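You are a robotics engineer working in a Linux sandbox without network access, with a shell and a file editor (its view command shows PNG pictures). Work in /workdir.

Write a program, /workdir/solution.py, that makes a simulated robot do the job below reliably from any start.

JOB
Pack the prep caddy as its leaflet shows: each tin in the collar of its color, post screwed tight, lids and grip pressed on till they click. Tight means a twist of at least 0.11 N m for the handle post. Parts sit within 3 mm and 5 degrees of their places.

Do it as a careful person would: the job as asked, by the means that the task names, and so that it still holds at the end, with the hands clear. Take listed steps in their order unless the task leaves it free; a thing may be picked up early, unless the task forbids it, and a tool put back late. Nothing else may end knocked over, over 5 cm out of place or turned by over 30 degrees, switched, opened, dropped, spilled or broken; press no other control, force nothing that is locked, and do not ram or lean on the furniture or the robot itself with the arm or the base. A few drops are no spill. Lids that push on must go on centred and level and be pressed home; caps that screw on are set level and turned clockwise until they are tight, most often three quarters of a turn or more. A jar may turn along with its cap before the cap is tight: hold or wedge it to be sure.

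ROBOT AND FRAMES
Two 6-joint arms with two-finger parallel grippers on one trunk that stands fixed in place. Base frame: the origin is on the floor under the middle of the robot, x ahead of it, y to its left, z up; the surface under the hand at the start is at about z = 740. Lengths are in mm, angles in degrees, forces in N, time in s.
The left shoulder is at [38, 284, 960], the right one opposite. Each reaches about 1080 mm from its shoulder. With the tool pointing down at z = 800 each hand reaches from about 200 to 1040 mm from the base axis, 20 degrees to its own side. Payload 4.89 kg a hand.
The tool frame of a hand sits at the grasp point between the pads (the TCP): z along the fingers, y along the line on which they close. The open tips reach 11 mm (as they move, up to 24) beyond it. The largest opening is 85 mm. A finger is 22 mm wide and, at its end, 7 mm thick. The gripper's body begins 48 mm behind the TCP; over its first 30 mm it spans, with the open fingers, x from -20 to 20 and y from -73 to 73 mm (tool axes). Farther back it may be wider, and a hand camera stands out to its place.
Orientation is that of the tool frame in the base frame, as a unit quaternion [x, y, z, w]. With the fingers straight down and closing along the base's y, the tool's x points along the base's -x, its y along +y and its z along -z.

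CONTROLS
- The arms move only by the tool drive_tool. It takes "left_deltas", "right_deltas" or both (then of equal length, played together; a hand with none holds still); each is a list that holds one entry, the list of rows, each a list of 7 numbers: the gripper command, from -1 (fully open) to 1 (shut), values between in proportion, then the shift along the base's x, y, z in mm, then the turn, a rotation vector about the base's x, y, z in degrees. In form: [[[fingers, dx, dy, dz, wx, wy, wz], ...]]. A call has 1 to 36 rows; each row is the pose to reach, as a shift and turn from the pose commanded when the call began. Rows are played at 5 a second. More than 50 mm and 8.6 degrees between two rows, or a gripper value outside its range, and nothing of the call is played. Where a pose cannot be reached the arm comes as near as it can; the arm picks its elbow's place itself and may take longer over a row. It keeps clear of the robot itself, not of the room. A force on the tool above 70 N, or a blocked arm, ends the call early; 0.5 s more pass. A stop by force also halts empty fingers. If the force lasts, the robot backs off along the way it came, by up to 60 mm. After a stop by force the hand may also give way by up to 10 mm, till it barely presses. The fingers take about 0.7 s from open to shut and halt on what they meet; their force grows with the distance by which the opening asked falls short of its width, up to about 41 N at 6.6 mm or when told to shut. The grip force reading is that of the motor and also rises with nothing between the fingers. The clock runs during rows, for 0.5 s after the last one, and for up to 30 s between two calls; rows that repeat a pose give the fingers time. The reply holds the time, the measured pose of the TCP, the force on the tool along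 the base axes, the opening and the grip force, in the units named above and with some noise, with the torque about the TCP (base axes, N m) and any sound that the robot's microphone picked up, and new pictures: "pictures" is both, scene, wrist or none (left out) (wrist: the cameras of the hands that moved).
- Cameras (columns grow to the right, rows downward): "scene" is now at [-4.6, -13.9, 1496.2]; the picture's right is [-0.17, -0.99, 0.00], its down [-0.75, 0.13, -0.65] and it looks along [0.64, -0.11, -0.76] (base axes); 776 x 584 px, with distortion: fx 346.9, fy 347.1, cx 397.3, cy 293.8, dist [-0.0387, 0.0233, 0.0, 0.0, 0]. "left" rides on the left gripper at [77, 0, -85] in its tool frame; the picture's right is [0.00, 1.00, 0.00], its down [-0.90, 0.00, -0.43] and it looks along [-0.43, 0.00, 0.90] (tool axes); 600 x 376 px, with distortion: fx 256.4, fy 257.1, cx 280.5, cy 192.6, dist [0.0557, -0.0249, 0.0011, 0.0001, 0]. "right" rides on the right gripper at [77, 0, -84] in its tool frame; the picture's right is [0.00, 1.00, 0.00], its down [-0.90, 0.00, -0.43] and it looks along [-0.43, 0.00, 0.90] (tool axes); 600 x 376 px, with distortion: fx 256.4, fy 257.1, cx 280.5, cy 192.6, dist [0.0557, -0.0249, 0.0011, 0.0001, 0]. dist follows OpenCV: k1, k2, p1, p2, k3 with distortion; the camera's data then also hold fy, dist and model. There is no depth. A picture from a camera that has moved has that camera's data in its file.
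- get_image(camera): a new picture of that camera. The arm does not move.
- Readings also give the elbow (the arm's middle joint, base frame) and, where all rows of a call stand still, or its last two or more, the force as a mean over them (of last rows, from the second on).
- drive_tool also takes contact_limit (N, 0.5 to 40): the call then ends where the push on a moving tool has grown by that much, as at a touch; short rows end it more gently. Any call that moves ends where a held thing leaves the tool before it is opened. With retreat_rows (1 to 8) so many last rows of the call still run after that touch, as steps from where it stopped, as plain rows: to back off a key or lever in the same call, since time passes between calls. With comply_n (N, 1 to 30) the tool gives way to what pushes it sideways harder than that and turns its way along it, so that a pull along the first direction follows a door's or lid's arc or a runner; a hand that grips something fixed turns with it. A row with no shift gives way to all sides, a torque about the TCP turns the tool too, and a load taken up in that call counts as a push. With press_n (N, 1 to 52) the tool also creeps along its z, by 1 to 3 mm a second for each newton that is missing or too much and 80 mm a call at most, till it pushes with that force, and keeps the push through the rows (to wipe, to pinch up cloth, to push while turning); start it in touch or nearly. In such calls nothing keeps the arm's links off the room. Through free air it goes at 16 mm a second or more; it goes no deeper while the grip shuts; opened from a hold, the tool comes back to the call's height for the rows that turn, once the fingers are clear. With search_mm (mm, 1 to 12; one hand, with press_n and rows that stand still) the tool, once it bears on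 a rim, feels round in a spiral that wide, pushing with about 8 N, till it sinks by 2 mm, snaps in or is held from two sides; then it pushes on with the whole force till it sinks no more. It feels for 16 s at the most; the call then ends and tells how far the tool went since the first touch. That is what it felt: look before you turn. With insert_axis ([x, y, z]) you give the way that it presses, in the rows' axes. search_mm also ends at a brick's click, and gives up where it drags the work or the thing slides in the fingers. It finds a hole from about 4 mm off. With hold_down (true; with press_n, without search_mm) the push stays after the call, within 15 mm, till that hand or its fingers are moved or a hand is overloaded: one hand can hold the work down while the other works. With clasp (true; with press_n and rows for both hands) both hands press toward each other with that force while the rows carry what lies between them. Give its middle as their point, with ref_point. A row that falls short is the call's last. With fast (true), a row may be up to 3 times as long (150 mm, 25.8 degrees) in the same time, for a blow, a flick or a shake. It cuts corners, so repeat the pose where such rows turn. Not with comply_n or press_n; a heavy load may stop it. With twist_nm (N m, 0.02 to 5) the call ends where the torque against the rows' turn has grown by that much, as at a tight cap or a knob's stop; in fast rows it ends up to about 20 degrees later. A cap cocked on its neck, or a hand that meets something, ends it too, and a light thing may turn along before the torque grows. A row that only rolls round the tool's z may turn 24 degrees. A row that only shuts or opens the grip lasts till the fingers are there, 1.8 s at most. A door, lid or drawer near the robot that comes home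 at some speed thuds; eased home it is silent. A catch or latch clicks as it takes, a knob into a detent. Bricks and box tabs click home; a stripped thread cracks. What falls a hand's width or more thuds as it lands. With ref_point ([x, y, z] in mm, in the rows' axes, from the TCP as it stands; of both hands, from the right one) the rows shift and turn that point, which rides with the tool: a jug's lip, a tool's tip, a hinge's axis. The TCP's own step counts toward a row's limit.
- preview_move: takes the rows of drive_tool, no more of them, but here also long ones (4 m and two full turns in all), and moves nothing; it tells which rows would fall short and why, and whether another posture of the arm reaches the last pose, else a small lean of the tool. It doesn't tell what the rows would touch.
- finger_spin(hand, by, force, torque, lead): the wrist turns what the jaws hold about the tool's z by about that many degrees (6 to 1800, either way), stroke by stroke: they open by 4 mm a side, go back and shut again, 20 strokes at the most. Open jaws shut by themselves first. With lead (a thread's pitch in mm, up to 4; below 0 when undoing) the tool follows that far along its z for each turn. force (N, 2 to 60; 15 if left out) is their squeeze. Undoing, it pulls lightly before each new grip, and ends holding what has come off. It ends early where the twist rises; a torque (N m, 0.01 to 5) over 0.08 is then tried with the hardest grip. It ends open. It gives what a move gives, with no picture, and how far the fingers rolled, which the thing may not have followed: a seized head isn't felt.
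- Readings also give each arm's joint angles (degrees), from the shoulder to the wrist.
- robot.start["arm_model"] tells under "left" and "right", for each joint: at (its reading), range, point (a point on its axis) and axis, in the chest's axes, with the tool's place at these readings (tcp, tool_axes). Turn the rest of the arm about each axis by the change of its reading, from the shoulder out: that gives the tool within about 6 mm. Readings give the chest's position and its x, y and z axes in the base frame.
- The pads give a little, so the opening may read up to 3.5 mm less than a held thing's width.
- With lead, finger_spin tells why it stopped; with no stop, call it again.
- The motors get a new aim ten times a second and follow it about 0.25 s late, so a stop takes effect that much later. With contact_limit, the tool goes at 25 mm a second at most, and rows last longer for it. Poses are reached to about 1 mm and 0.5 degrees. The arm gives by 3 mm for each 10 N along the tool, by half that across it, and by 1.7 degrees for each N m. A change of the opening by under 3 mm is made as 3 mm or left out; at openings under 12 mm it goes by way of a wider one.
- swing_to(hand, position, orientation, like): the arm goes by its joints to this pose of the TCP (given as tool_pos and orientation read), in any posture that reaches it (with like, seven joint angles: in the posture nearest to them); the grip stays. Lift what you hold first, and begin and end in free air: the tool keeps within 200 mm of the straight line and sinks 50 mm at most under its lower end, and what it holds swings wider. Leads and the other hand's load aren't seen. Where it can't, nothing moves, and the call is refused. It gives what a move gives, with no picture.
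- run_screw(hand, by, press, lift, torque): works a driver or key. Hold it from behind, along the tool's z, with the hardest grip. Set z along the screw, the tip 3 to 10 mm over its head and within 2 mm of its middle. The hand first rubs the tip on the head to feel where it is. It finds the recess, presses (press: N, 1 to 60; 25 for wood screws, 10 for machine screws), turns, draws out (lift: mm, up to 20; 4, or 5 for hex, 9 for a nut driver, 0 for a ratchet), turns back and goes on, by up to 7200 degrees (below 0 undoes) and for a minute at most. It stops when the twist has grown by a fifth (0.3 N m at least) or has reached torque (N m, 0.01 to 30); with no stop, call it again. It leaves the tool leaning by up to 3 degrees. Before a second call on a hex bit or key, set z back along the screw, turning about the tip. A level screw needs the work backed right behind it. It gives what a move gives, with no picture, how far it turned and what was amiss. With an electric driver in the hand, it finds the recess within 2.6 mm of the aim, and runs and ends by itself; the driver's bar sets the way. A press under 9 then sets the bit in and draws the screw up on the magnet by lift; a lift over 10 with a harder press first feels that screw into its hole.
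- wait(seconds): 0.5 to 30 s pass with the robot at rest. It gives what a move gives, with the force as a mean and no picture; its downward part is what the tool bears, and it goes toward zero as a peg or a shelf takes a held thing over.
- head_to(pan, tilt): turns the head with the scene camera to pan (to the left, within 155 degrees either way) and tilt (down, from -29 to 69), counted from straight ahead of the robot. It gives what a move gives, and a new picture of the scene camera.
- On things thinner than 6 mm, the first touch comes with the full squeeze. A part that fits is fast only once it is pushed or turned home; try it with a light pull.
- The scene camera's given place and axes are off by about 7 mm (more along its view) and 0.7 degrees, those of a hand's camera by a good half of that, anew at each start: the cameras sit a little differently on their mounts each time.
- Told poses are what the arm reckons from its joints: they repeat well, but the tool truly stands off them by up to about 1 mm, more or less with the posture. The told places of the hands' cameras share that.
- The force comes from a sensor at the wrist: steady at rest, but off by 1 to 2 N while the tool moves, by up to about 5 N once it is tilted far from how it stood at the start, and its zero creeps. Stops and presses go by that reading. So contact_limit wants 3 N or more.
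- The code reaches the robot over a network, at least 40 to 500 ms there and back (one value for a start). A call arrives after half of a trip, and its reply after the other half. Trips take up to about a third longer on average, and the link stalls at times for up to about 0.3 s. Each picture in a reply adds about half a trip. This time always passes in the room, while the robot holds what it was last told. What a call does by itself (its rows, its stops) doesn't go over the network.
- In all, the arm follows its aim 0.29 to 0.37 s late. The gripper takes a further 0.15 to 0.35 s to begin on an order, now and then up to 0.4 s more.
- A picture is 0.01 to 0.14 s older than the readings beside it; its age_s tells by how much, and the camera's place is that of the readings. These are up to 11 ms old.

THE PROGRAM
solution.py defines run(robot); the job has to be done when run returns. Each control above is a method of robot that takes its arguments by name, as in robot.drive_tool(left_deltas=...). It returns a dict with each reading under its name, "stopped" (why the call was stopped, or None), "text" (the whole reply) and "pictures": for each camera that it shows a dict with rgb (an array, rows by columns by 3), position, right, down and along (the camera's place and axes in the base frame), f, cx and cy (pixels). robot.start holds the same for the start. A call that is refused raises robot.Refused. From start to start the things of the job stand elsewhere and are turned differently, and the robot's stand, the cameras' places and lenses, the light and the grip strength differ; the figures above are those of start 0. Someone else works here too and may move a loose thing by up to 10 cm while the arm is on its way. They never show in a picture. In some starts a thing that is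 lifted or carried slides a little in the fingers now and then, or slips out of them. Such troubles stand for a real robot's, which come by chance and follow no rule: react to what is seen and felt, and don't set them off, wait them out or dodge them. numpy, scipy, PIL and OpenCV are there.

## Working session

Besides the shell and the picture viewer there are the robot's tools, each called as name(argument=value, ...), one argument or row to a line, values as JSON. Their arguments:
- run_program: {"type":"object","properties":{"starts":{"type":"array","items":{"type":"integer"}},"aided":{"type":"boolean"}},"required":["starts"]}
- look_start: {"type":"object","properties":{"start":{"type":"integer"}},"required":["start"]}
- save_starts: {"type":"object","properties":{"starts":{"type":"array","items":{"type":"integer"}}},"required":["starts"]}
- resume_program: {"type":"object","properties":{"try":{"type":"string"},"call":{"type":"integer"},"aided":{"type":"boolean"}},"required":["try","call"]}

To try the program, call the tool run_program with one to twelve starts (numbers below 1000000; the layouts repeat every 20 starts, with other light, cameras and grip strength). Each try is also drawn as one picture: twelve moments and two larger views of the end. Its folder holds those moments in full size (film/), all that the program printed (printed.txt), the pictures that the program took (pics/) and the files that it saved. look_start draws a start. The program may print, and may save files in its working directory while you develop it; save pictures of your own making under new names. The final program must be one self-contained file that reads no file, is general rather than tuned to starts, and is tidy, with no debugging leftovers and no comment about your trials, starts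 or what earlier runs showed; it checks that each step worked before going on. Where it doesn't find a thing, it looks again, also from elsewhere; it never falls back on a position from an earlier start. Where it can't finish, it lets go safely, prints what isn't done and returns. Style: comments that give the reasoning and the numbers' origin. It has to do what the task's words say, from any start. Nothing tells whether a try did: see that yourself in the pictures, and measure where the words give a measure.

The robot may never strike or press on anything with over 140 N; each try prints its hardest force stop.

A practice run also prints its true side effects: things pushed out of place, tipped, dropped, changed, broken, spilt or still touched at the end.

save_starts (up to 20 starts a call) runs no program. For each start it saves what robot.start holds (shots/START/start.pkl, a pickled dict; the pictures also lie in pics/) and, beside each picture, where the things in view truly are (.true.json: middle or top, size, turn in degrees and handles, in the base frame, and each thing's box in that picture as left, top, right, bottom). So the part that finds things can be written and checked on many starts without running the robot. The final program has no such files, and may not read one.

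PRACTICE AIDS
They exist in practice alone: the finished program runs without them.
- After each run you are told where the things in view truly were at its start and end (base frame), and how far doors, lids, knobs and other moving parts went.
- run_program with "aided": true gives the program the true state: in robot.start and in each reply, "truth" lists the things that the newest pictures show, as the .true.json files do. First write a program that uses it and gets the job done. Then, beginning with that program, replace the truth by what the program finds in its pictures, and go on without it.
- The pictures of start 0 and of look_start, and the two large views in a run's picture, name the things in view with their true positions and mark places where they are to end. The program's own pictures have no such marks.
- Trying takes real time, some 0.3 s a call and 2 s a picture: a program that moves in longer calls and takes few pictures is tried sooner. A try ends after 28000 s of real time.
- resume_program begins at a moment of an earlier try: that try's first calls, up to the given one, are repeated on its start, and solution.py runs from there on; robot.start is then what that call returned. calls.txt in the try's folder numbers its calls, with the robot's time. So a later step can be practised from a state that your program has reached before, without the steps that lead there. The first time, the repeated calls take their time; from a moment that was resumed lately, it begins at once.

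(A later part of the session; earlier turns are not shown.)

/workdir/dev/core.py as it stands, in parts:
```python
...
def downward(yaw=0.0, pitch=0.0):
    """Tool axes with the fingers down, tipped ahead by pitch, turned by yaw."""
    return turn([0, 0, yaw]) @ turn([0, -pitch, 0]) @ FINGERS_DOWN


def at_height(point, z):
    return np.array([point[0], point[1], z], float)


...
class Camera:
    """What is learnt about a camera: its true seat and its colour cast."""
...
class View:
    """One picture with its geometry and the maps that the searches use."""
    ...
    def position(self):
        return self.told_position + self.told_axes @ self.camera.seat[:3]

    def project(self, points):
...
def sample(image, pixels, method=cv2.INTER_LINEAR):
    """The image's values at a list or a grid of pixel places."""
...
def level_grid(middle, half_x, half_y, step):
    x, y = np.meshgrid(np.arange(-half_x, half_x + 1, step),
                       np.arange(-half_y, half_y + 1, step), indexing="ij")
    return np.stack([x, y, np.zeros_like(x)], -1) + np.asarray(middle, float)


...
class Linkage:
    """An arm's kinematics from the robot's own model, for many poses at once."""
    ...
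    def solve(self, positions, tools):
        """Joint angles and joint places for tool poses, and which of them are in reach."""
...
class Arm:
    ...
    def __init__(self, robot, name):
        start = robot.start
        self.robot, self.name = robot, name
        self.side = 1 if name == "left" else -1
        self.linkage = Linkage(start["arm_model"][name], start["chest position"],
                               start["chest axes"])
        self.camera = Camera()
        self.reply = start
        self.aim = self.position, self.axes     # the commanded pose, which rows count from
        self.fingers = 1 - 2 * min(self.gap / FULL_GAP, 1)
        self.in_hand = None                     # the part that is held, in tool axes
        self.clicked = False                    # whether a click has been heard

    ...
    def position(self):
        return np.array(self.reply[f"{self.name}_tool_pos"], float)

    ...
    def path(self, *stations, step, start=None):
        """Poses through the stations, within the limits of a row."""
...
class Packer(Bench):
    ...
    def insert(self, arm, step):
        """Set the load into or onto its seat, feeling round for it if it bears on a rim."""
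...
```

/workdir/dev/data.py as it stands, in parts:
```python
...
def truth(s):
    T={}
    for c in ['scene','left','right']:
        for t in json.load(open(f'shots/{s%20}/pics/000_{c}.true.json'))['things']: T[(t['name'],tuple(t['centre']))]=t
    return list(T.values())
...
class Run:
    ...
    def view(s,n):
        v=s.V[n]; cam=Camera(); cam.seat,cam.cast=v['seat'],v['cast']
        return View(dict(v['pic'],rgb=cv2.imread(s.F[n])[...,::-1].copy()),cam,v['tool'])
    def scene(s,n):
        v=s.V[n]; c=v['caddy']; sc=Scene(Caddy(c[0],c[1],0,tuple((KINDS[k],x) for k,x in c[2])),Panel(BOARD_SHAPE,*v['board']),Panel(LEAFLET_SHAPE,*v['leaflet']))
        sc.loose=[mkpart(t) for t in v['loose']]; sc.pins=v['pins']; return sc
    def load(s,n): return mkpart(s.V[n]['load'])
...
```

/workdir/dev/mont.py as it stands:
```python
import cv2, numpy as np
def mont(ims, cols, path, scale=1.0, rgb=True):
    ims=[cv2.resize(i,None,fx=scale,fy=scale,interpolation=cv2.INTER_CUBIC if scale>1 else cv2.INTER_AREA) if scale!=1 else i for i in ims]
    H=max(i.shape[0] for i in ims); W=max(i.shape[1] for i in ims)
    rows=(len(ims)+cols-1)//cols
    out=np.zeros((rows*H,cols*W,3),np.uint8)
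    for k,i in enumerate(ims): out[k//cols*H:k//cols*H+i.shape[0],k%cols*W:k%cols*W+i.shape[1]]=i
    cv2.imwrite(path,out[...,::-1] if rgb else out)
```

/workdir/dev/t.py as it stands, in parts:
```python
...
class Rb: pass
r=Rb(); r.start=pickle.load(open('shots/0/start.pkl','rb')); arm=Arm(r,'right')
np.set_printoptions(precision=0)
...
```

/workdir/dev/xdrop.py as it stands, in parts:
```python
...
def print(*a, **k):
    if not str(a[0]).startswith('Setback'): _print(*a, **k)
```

```bash
cd /workdir
cat > dev/ev.sh <<'E'
#!/bin/bash
# events of a run from a pattern on: ev.sh 012_start42 'STEP post' [lines] [width]
sed -n "/$2/,\$p" /workdir/runs/$1/log.txt | grep -E "DROP|SETBACK|found|plan|seen|load|proud|Error|hard|70" | grep -vE "forced drop|found 0 of 0|contact_limit|press_n|  caddy|STEP|LOSE" | sed -E "s/ [0-9]+s\]/]/; s/ +/ /g; s/\['[a-z_<>]+', '[a-z_]+', /[/" | cut -c1-${4:-110} | head -${3:-30}
E
chmod +x dev/ev.sh; dev/ev.sh 012_start42 'DROP post' 24; echo; dev/ev.sh 012_start44 'DROP post' 44; echo; dev/ev.sh 012_start45 'DROP grip' 24
```

```text
[720] DROP post [ 857.4 -254.8 932.5]
[728] found 1 of 1 in 3 post[ 858.8 -255.6 806.5] t0.0@146 q0.70
[730] seen post[ 858.6 -255.4 806.5] t0.0@107 q0.67 d [-0.2 0.2 0. ]
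[730] plan right lean0 yaw-0 gap 44.6 cost 0 
[733] seen post[ 858.6 -255.3 806.5] t0.0@109 q0.74 d [-0. 0.1 -0. ]
[738] DROP post [ 780.7 -110.7 932.9]
[746] found 0 of 1 in 3 
[756] found 1 of 1 in 3 post[ 676.1 -163.1 763.3] t90.0@-167 q0.29
[762] found 1 of 1 in 3 post[ 678.3 -163.1 763.3] t90.0@-167 q0.25
[768] found 1 of 1 in 3 post[ 675.2 -161.2 778.1] t110.7@-163 q0.50
[774] seen post[ 676.7 -164. 763.3] t90.0@-168 q0.26 d [ 1.4 -2.8 -14.8]
[774] SETBACK the post is no longer where it was ['inspect', 'update']
[782] found 1 of 1 in 3 post[ 675.3 -161.2 777.4] t110.8@-162 q0.51
[788] seen post[ 676.1 -163.4 763.3] t90.0@-166 q0.26 d [ 0.8 -2.2 -14.1]
[788] SETBACK the post is no longer where it was ['inspect', 'update']
[796] found 1 of 1 in 3 post[ 671.1 -162.5 776.4] t69.4@17 q0.37
[802] found 1 of 1 in 3 post[ 678.1 -162.6 763.3] t90.0@-166 q0.25
[812] found 0 of 1 in 3 
[819] found 0 of 1 in 3 
[826] found 1 of 1 in 3 post[ 675.4 -161. 777.3] t107.8@-163 q0.52
[832] seen post[ 678.7 -162.8 763.3] t90.0@-167 q0.25 d [ 3.2 -1.8 -14. ]
[832] SETBACK the post is no longer where it was ['inspect', 'update']
[840] found 1 of 1 in 3 post[ 675.3 -161.2 777.8] t110.7@-163 q0.51
[846] seen post[ 678.2 -162.6 763.3] t90.0@-166 q0.26 d [ 2.9 -1.4 -14.5]

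[529] DROP post [773.6 55.2 883.2]
[537] found 1 of 1 in 3 post[773.4 55. 827.1] t0.2@-112 q0.62
[547] seen grip[ 862.9 -170.1 769.5] t0.0@172 q0.67 d [-0.3 0.2 0. ]
[547] plan right lean0 yaw-0 gap 60.0 cost 2 
[550] seen grip[ 862.9 -170.4 769.5] t0.0@-172 q0.75 d [ 0. -0.2 0. ]
[555] DROP grip [785.4 24.3 938.2]
[563] found 1 of 1 in 3 grip[848. -87.6 771. ] t90.0@102 q0.55
[569] seen grip[848.5 -88. 770.9] t97.8@98 q0.57 d [ 0.5 -0.5 -0.1]
[569] plan right lean0 yaw-82 gap 60.0 cost 42 RESTAGE grip[ 751.6 -167.3 771. ] t90.0@180 q0.57
[572] seen grip[848.5 -88.1 770.5] t101.2@96 q0.64 d [-0. -0. -0.4]
[575] SETBACK the fingers shut to 0.0 mm, which isn't its width ['pick', 'grip']
[583] found 1 of 1 in 3 grip[849. -87.5 771. ] t90.0@97 q0.55
[589] seen grip[849.1 -88. 771. ] t98.5@95 q0.57 d [ 0.1 -0.5 -0. ]
[589] plan right lean1 yaw-85 gap 60.0 cost 42 RESTAGE grip[ 751.6 -167.3 771. ] t90.0@180 q0.57
[592] seen grip[849. -88.1 770.6] t102.1@94 q0.66 d [-0.1 -0.1 -0.4]
[595] SETBACK the fingers shut to 0.0 mm, which isn't its width ['pick', 'grip']
[603] found 1 of 1 in 3 grip[848.8 -87.8 771. ] t90.0@94 q0.56
[609] seen grip[848.9 -88.2 770.9] t98.0@92 q0.57 d [ 0.1 -0.4 -0.1]
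[609] plan right lean1 yaw-88 gap 60.0 cost 42 RESTAGE grip[ 751.6 -167.3 771. ] t90.0@180 q0.57
[612] seen grip[848.9 -88.2 770.6] t101.4@91 q0.65 d [-0. 0. -0.4]
[615] SETBACK the fingers shut to 0.0 mm, which isn't its width ['pick', 'grip']
[623] found 1 of 1 in 3 grip[848.5 -87.9 771. ] t90.0@91 q0.54
[629] seen grip[848.5 -88.2 771.1] t97.7@89 q0.56 d [ 0. -0.3 0.1]
[629] plan right lean0 yaw-91 gap 60.0 cost 42 RESTAGE grip[ 751.6 -167.3 771. ] t90.0@180 q0.56
[632] seen grip[848.4 -88.2 770.6] t101.2@88 q0.65 d [-0.1 -0. -0.5]
[635] SETBACK the fingers shut to 0.0 mm, which isn't its width ['pick', 'grip']
[644] found 1 of 1 in 3 grip[848.6 -88. 771. ] t90.0@91 q0.54
[650] seen grip[848.7 -88.4 770.7] t97.9@89 q0.56 d [ 0.1 -0.4 -0.3]
[650] plan right lean0 yaw-91 gap 60.0 cost 42 RESTAGE grip[ 751.6 -167.3 771. ] t90.0@180 q0.56
[653] seen grip[848.7 -88.4 770.3] t101.3@88 q0.65 d [ 0. 0. -0.4]
[656] SETBACK the fingers shut to 0.0 mm, which isn't its width ['pick', 'grip']
[665] found 1 of 1 in 3 grip[848.4 -88.1 771. ] t90.0@91 q0.54
[671] seen grip[848.4 -88.1 771. ] t90.0@91 q0.48 d [ 0.1 -0. 0. ]
[671] plan left lean38 yaw91 gap 60.0 cost 48 
[675] seen grip[848.7 -87.9 770.3] t102.6@87 q0.61 d [ 0.3 0.2 -0.7]
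[677] SETBACK a move ended early: the tool fell short ['pick', 'move']
[686] seen grip[848.7 -88.2 770.5] t99.0@87 q0.58 d [ 0. -0.3 0.2]
[686] plan right lean2 yaw-93 gap 60.0 cost 42 RESTAGE grip[ 751.6 -167.3 771. ] t90.0@180 q0.58
[689] seen grip[848.5 -88.2 770.3] t101.3@87 q0.66 d [-0.2 -0. -0.2]
[692] SETBACK the fingers shut to 0.0 mm, which isn't its width ['pick', 'grip']
[701] found 1 of 1 in 3 grip[848.4 -87.8 771. ] t90.0@90 q0.54
[707] seen grip[848.4 -88.4 770.9] t98.6@87 q0.57 d [ 0.1 -0.6 -0.1]
[707] plan right lean1 yaw-93 gap 60.0 cost 42 RESTAGE grip[ 751.6 -167.3 771. ] t90.0@180 q0.57
[710] seen grip[848.4 -88.3 770.5] t101.4@87 q0.63 d [-0.1 0.1 -0.4]

[425] DROP grip [ 575. -162.6 938.9]
[433] found 1 of 1 in 3 grip[ 637.5 -318.8 772.3] t72.7@-60 q0.53
[439] seen grip[ 638.7 -321.7 768.8] t71.8@-60 q0.62 d [ 1.2 -2.9 -3.5]
[439] plan right lean49 yaw-60 gap 60.0 cost 27 
[442] SETBACK a move ended early: stopped in row 14 (right hand): the arm was blocked; the commanded pose is n
[443] r {} [654.1, -349.5, 900.1] F [0.1, 0.9, 0.3] gap 70.0 the right forearm leant on something, up to 6 N |
[444] r {} [657.8, -339.2, 905.6] F [0.3, -0.2, 0.1] gap 70.0 the right forearm leant on something, up to 45 N
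[445] r {} [627.5, -364.5, 891.7] F [-0.3, -0.4, 0.3] gap 70.0 hardest press of base, trunk or arm so far: 39 
[447] r {} [626.4, -278.4, 891.4] F [0.1, 0.2, 0.1] gap 70.0 hardest press of base, trunk or arm so far: 39 N 
[449] r {} [638.8, -321.0, 909.2] F [-1.3, 0.0, 0.3] gap 70.0 hardest press of base, trunk or arm so far: 39 N
[450] seen grip[ 638.6 -321.7 768.7] t71.9@-60 q0.63 d [-0.1 0.1 -0.1]
[450] plan right lean49 yaw-60 gap 60.0 cost 27 
[451] r {} [638.7, -322.4, 909.1] F [-0.9, 0.5, 0.4] gap 60.0 hardest press of base, trunk or arm so far: 39 N
[452] r {} [655.1, -350.1, 899.2] F [1.3, 0.7, 0.1] gap 60.0 the right forearm leant on something, up to 20 N 
[453] r {} [655.1, -350.0, 899.2] F [1.5, 0.5, 0.0] gap 60.0 the right forearm leant on something, up to 6 N |
[453] SETBACK a move ended early: stopped in row 14 (right hand): the arm was blocked; the commanded pose is n
[454] r {} [654.8, -349.8, 899.4] F [1.1, 1.1, 0.0] gap 70.0 the right forearm leant on something, up to 6 N |
[455] r {} [656.7, -351.2, 905.6] F [0.8, 1.1, -0.8] gap 70.0 the right forearm leant on something, up to 54 N
[456] r {} [627.5, -365.8, 890.5] F [1.1, 0.2, 0.9] gap 70.0 the right forearm leant on something, up to 21 N 
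[458] r {} [627.4, -279.6, 890.2] F [0.2, -0.7, -0.1] gap 70.0 hardest press of base, trunk or arm so far: 46 
[460] r {} [638.1, -322.3, 908.5] F [-0.6, 0.4, -0.2] gap 70.0 hardest press of base, trunk or arm so far: 46 
[461] seen grip[ 638.7 -321.7 768.6] t72.0@-59 q0.62 d [ 0.1 -0. -0.1]
[461] plan right lean49 yaw-59 gap 60.0 cost 27 
[462] r {} [638.1, -322.3, 908.4] F [-0.3, 0.1, -0.1] gap 60.0 hardest press of base, trunk or arm so far: 46 
```

```bash
cd /workdir && grep -l "leant" runs/*/log.txt; grep -E "^\[44[0-3] " runs/012_start45/log.txt | cut -c1-330 | head -5; grep -E "^\[67[3-8] " runs/012_start44/log.txt | cut -c1-250; grep -E "seated|caddy" runs/012_start44/log.txt | tail -12 | tr '\n' ';' | sed -E 's/ +/ /g'
cat > /tmp/a.py <<'E'
import sys,re; sys.path.insert(0,'dev')
from data import *
r=Run('012_start44'); last=None
for n,v in r.V.items():
    for t in v['truth']:
        if 'chile' in t['name'] and n>250 and (last is None or np.linalg.norm(np.subtract(t['centre'],last))>1.5): last=t['centre']; print(n,v['where'],t['centre'],t['tilt'])
m=pickle.load(open('shots/0/start.pkl','rb')); L=Linkage(m['arm_model']['right'],m['chest position'],m['chest axes'])
j,p,ok=L.solve(np.array([[654,-350,900.]]),np.array([downward(-60,-49)])); print(j,p[0].round(0),ok,L.limits.T)
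E
python /tmp/a.py; ls runs/012_start45/film
```

```text
runs/012_start45/log.txt
[441 1124s]      r {} [654.5, -349.8, 900.0] F [0.1, 1.1, 0.7] gap 60.0 the right forearm leant on something, up to 34 N | stops so far: 1 | stopped in row 14 (right hand): the arm was blocked; the commanded pose is now the measured one
[442 1126s]      r {} [654.4, -349.7, 900.0] F [0.2, 0.9, 0.6] gap 60.0 the right forearm leant on something, up to 6 N | stops so far: 1
[442 1126s]   SETBACK a move ended early: stopped in row 14 (right hand): the arm was blocked; the commanded pose is now the measured one ['pick', '_drop_travel', 'travel', 'move']
[443 1127s]      r {} [654.1, -349.5, 900.1] F [0.1, 0.9, 0.3] gap 70.0 the right forearm leant on something, up to 6 N | stops so far: 1
[675 1751s]   seen grip[848.7 -87.9 770.3] t102.6@87 q0.61 d [ 0.3  0.2 -0.7]
[677 1754s]   SETBACK a move ended early: the tool fell short ['attempt', 'advance', 'pick', 'move']
[428 980s] seated lid 0.63;[439 1001s] caddy [772.9 54.8 768. ] 180.1 0.71;[451 1021s] caddy [772.8 55. 768. ] 180.1 0.72;[451 1021s] seated lid 0.61;[466 1058s] caddy [773.1 54.8 768. ] 180.1 0.66;[478 1078s] caddy [773.1 55.3 768. ] 180.1 0.68;[478 1078s] seated lid 0.65;[505 1158s] caddy [772.8 55.1 768. ] 180.0 0.69;[519 1197s] caddy [773.4 55.2 768. ] 179.9 0.67;[519 1197s] seated lid 0.54;[545 1371s] caddy [773.3 55.2 768. ] 179.9 0.66;[545 1371s] seated post 0.63;252 ['advance', 'inspect', 'watch'] [827.0, 16.0, 791.0] 0
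682 ['advance', 'inspect', 'watch'] [828.0, 20.0, 796.0] 15
[[-18.52  36.48   0.    80.49  76.21  60.01  30.11]] [[  60. -420.  960.]
 [ 104. -289.  960.]
 [ 104. -289.  960.]
 [ 302. -494. 1302.]
 [ 633. -605. 1124.]
 [ 674. -484. 1124.]
 [ 708. -443.  993.]
 [ 654. -350.  900.]] [ True] [[-170.  -95.    0.    2.  -66. -170. -175.]
 [ 170.  112.    0.  164.  273.  170.  175.]]
00_0s.png
01_31s.png
02_85s.png
03_155s.png
04_219s.png
05_352s.png
06_488s.png
07_749s.png
08_879s.png
09_1064s.png
10_1310s.png
11_1464s.png
```

```bash
cd /workdir && python - <<'E'
import cv2,glob,numpy as np
a=cv2.imread('runs/012_start45/film/10_1310s.png'); f=sorted(glob.glob('runs/012_start45/pics/*scene.png'))[1]; b=cv2.imread(f); print(a.shape,f)
a=cv2.resize(a,(int(a.shape[1]*584/a.shape[0]),584)); cv2.imwrite('/tmp/a.png',np.hstack([a,b]))
ims=[cv2.putText(cv2.resize(cv2.imread(f'shots/{s}/pics/000_scene.png'),(310,233),interpolation=cv2.INTER_AREA),str(s),(3,20),0,.7,(0,0,255),2) for s in range(20)]
cv2.imwrite('/tmp/b.png',np.vstack([np.hstack(ims[i:i+5]) for i in range(0,20,5)]))
E
```

```text
(400, 640, 3) runs/012_start45/pics/004_scene.png
```

View /tmp/a.png

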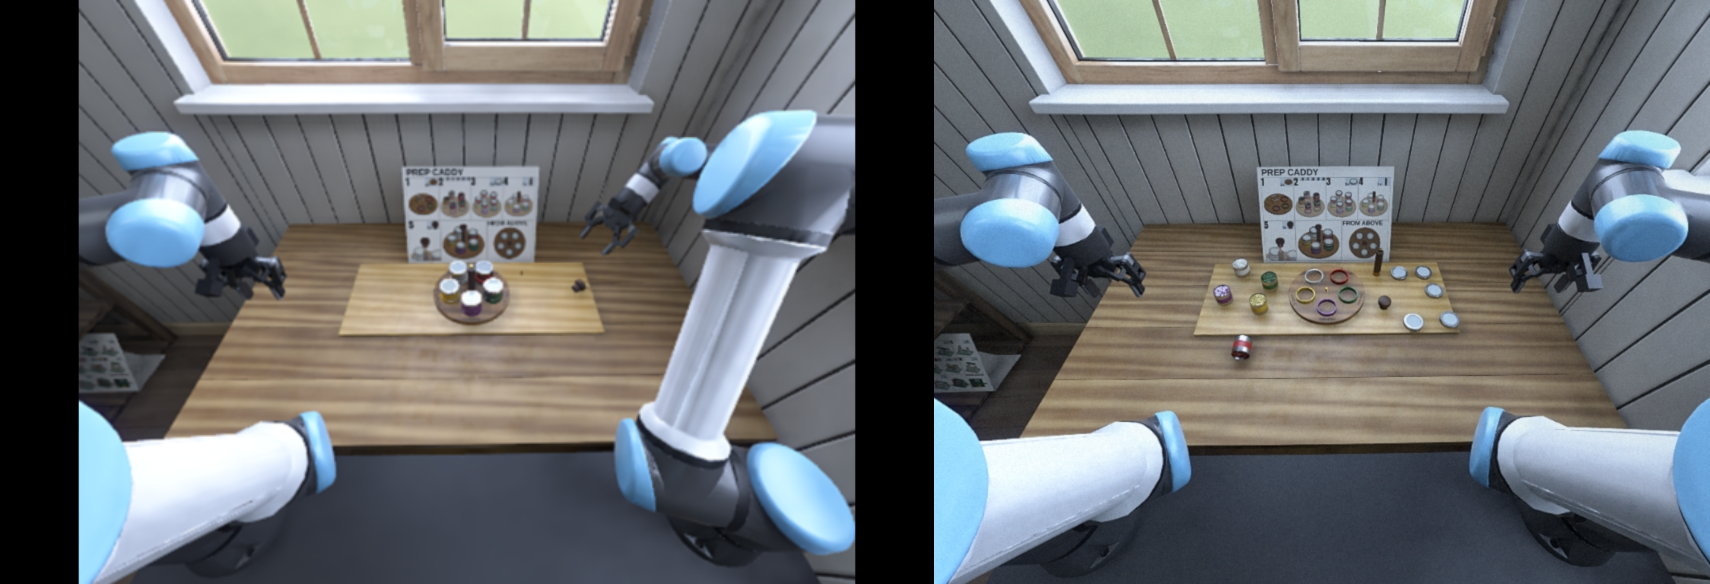

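View /tmp/b.png

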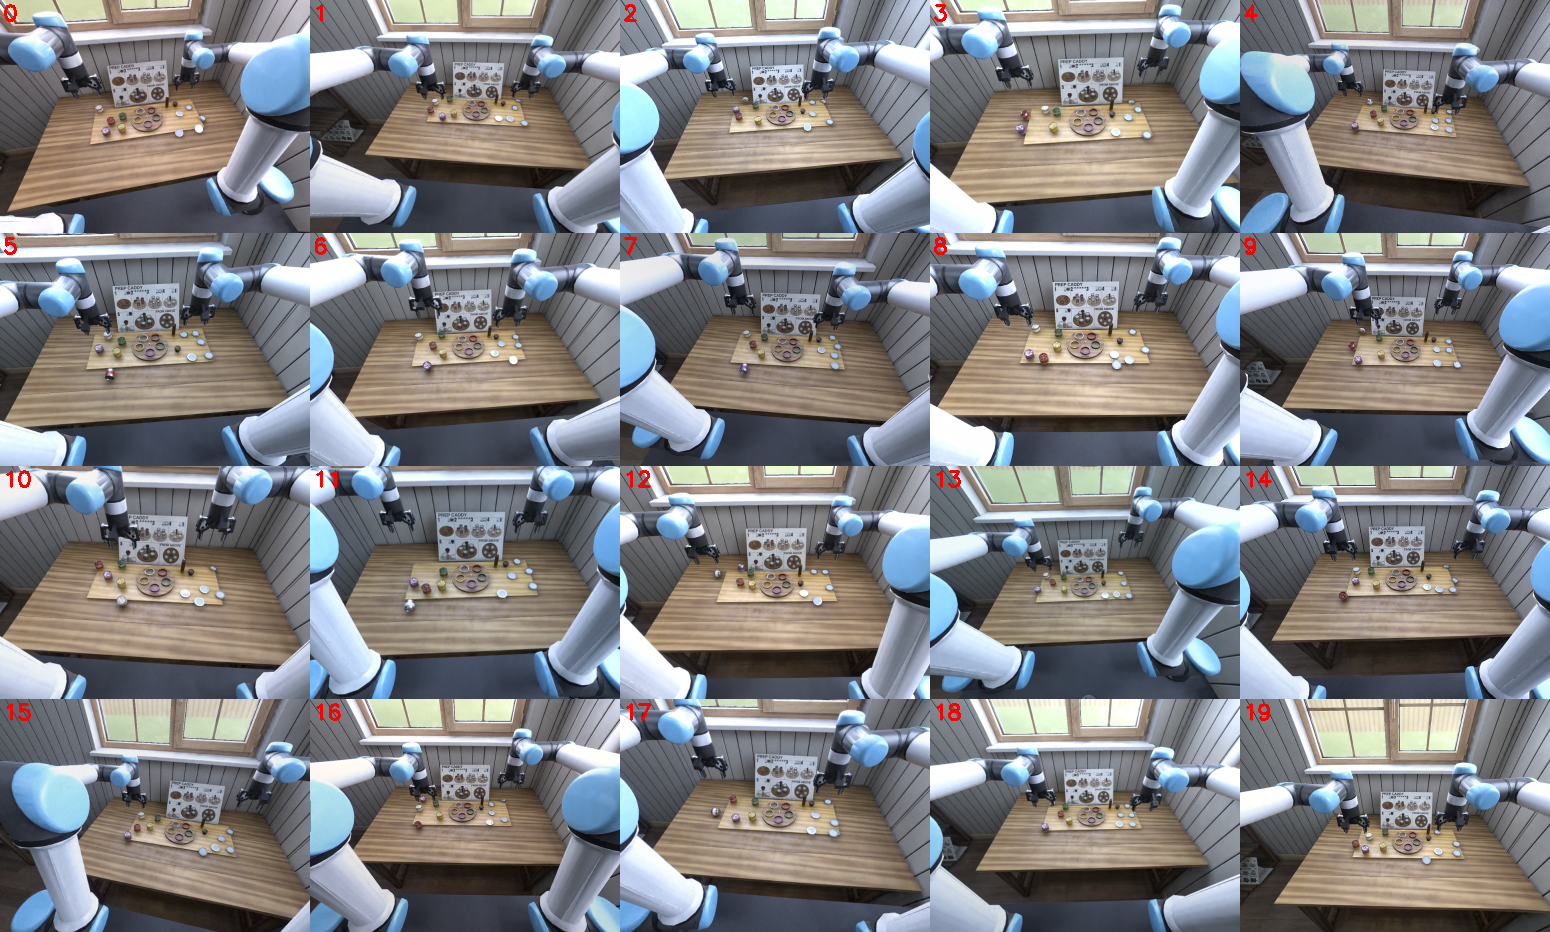

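```bash
cd /workdir
cat > /tmp/a.py <<'E'
import sys,re; sys.path.insert(0,'dev')
from data import *
def head(d):
    f=sorted(glob.glob(d+'/pics/*scene.png'))[1]; j=json.load(open(f[:-3]+'json')); return View(dict(j,rgb=cv2.imread(f)[...,::-1].copy()),Camera())
ims=[]
for s in (40,42,44,45):
    d=f'runs/012_start{s}'; v=head(d); r=Run(f'012_start{s}'); b=list(r.V.values())[-1]['board'][0]
    g=level_grid(at_height(b,740),640,900,4)[::-1,::-1]; im=sample(v.rgb,v.project(g)).copy()
    for y in range(-800,801,100): cv2.line(im,((900-y)//4,156),((900-y)//4,164),(255,0,0),1)
    for x in range(-600,601,100): cv2.line(im,(100,(640-x)//4),(108,(640-x)//4),(255,0,0),1)
    ims.append(cv2.resize(im,None,fx=1.5,fy=1.5))
    m=pickle.load(open('shots/0/start.pkl','rb')); L=Linkage(m['arm_model']['right'],m['chest position'],m['chest axes'])
    T=[x['tool'] for x in r.V.values() if x['cam']=='right']; p=L.solve(np.array([t[0] for t in T]),np.array([t[1] for t in T]))[1]
    print(s,b,p[:,3:6,1].min(0)-b[1])
cv2.imwrite('/tmp/a.png',np.vstack([np.hstack(ims[:2]),np.hstack(ims[2:])])[...,::-1])
print(sorted({tuple(t['centre'][:2]) for s in range(20) for t in truth(s) if 'board' in t['name']}))
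print([ (pickle.load(open(f'shots/{s}/start.pkl','rb'))['right_tool_pos'][1]) for s in range(20)])
E
python /tmp/a.py
```

```text
40 [621.7  -47.16 752.  ] [-439.24 -559.11 -451.03]
42 [771.87 -95.09 752.  ] [-450.22 -579.09 -460.93]
44 [771.63  52.72 752.  ] [-482.15 -519.73 -393.51]
45 [621.16   3.92 752.  ] [-453.89 -542.46 -420.93]
[(623.0, -45.0), (623.0, 5.0), (623.0, 55.0), (673.0, -45.0), (673.0, 5.0), (673.0, 55.0), (723.0, -45.0), (723.0, 5.0), (773.0, -95.0), (773.0, -45.0), (773.0, 55.0)]
[-284.3, -250.8, -241.9, -370.7, -162.0, -213.1, -222.3, -193.2, -298.5, -273.6, -186.4, -304.1, -273.2, -289.4, -360.7, -321.5, -232.9, -171.1, -301.7, -225.5]
```

View /tmp/a.png

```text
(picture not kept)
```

```bash
cd /workdir && sed -n '672,682p' runs/012_start44/calls.txt | cut -c1-200
cat > /tmp/a.py <<'E'
import sys,re; sys.path.insert(0,'dev')
from data import *
def head(d):
    f=sorted(glob.glob(d+'/pics/*scene.png'))[1]; j=json.load(open(f[:-3]+'json')); return View(dict(j,rgb=cv2.imread(f)[...,::-1].copy()),Camera())
R=[]
for s,bx in ((40,623),(45,623),(42,773),(44,773)):
    v=head(f'runs/012_start{s}'); col=v.rgb[:150,370:420].mean((1,2)); row=np.argmin(np.diff(col)[60:])+60.5
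    d=v.told_axes@[0,(row-v.centre[1])/v.focal[1],1]; R.append((v.position[0]-bx,v.position[2],d[2]/d[0])); print(s,row)
A=np.array([[k,-1] for x,z,k in R]); b=np.array([k*x-z for x,z,k in R]); print('sill lower front edge rel board',np.linalg.lstsq(A,b,rcond=None)[0])
r=Run('012_start44'); ims=[]
for n in (671,675,682):
    v=r.view(n); print(n,v.tool[0],v.tool[1].T.round(2).tolist(),[(t['centre'],t['tilt']) for t in r.V[n]['truth'] if 'chile' in t['name']]); ims.append(v.rgb)
cv2.imwrite('/tmp/a.png',np.hstack(ims[1:])[...,::-1])
E
python /tmp/a.py
```

```text
672 1738.9 s drive_tool
673 1744.2 s drive_tool
674 1750.6 s drive_tool
675 1750.8 s get_image
676 1752.6 s drive_tool
677 1754.1 s drive_tool
678 1756.0 s drive_tool
679 1757.8 s drive_tool
680 1764.1 s drive_tool
681 1769.3 s drive_tool
682 1769.5 s get_image
40 120.5
45 112.5
42 131.5
44 115.5
sill lower front edge rel board [-1317.85  1752.36]
671 [848.2 -87.9 910.9] [[-1.0, -0.0, -0.0], [-0.0, 1.0, 0.0], [0.0, 0.0, -1.0]] [([827.0, 16.0, 791.0], 0)]
675 [847.9 -50.9 812. ] [[0.01, -0.79, 0.61], [-1.0, -0.02, 0.0], [0.01, -0.61, -0.79]] [([827.0, 16.0, 791.0], 0)]
682 [ 836.8 -131.   892.3] [[-0.24, -0.91, -0.34], [-0.97, 0.26, -0.0], [0.09, 0.33, -0.94]] [([828.0, 20.0, 796.0], 15)]
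```

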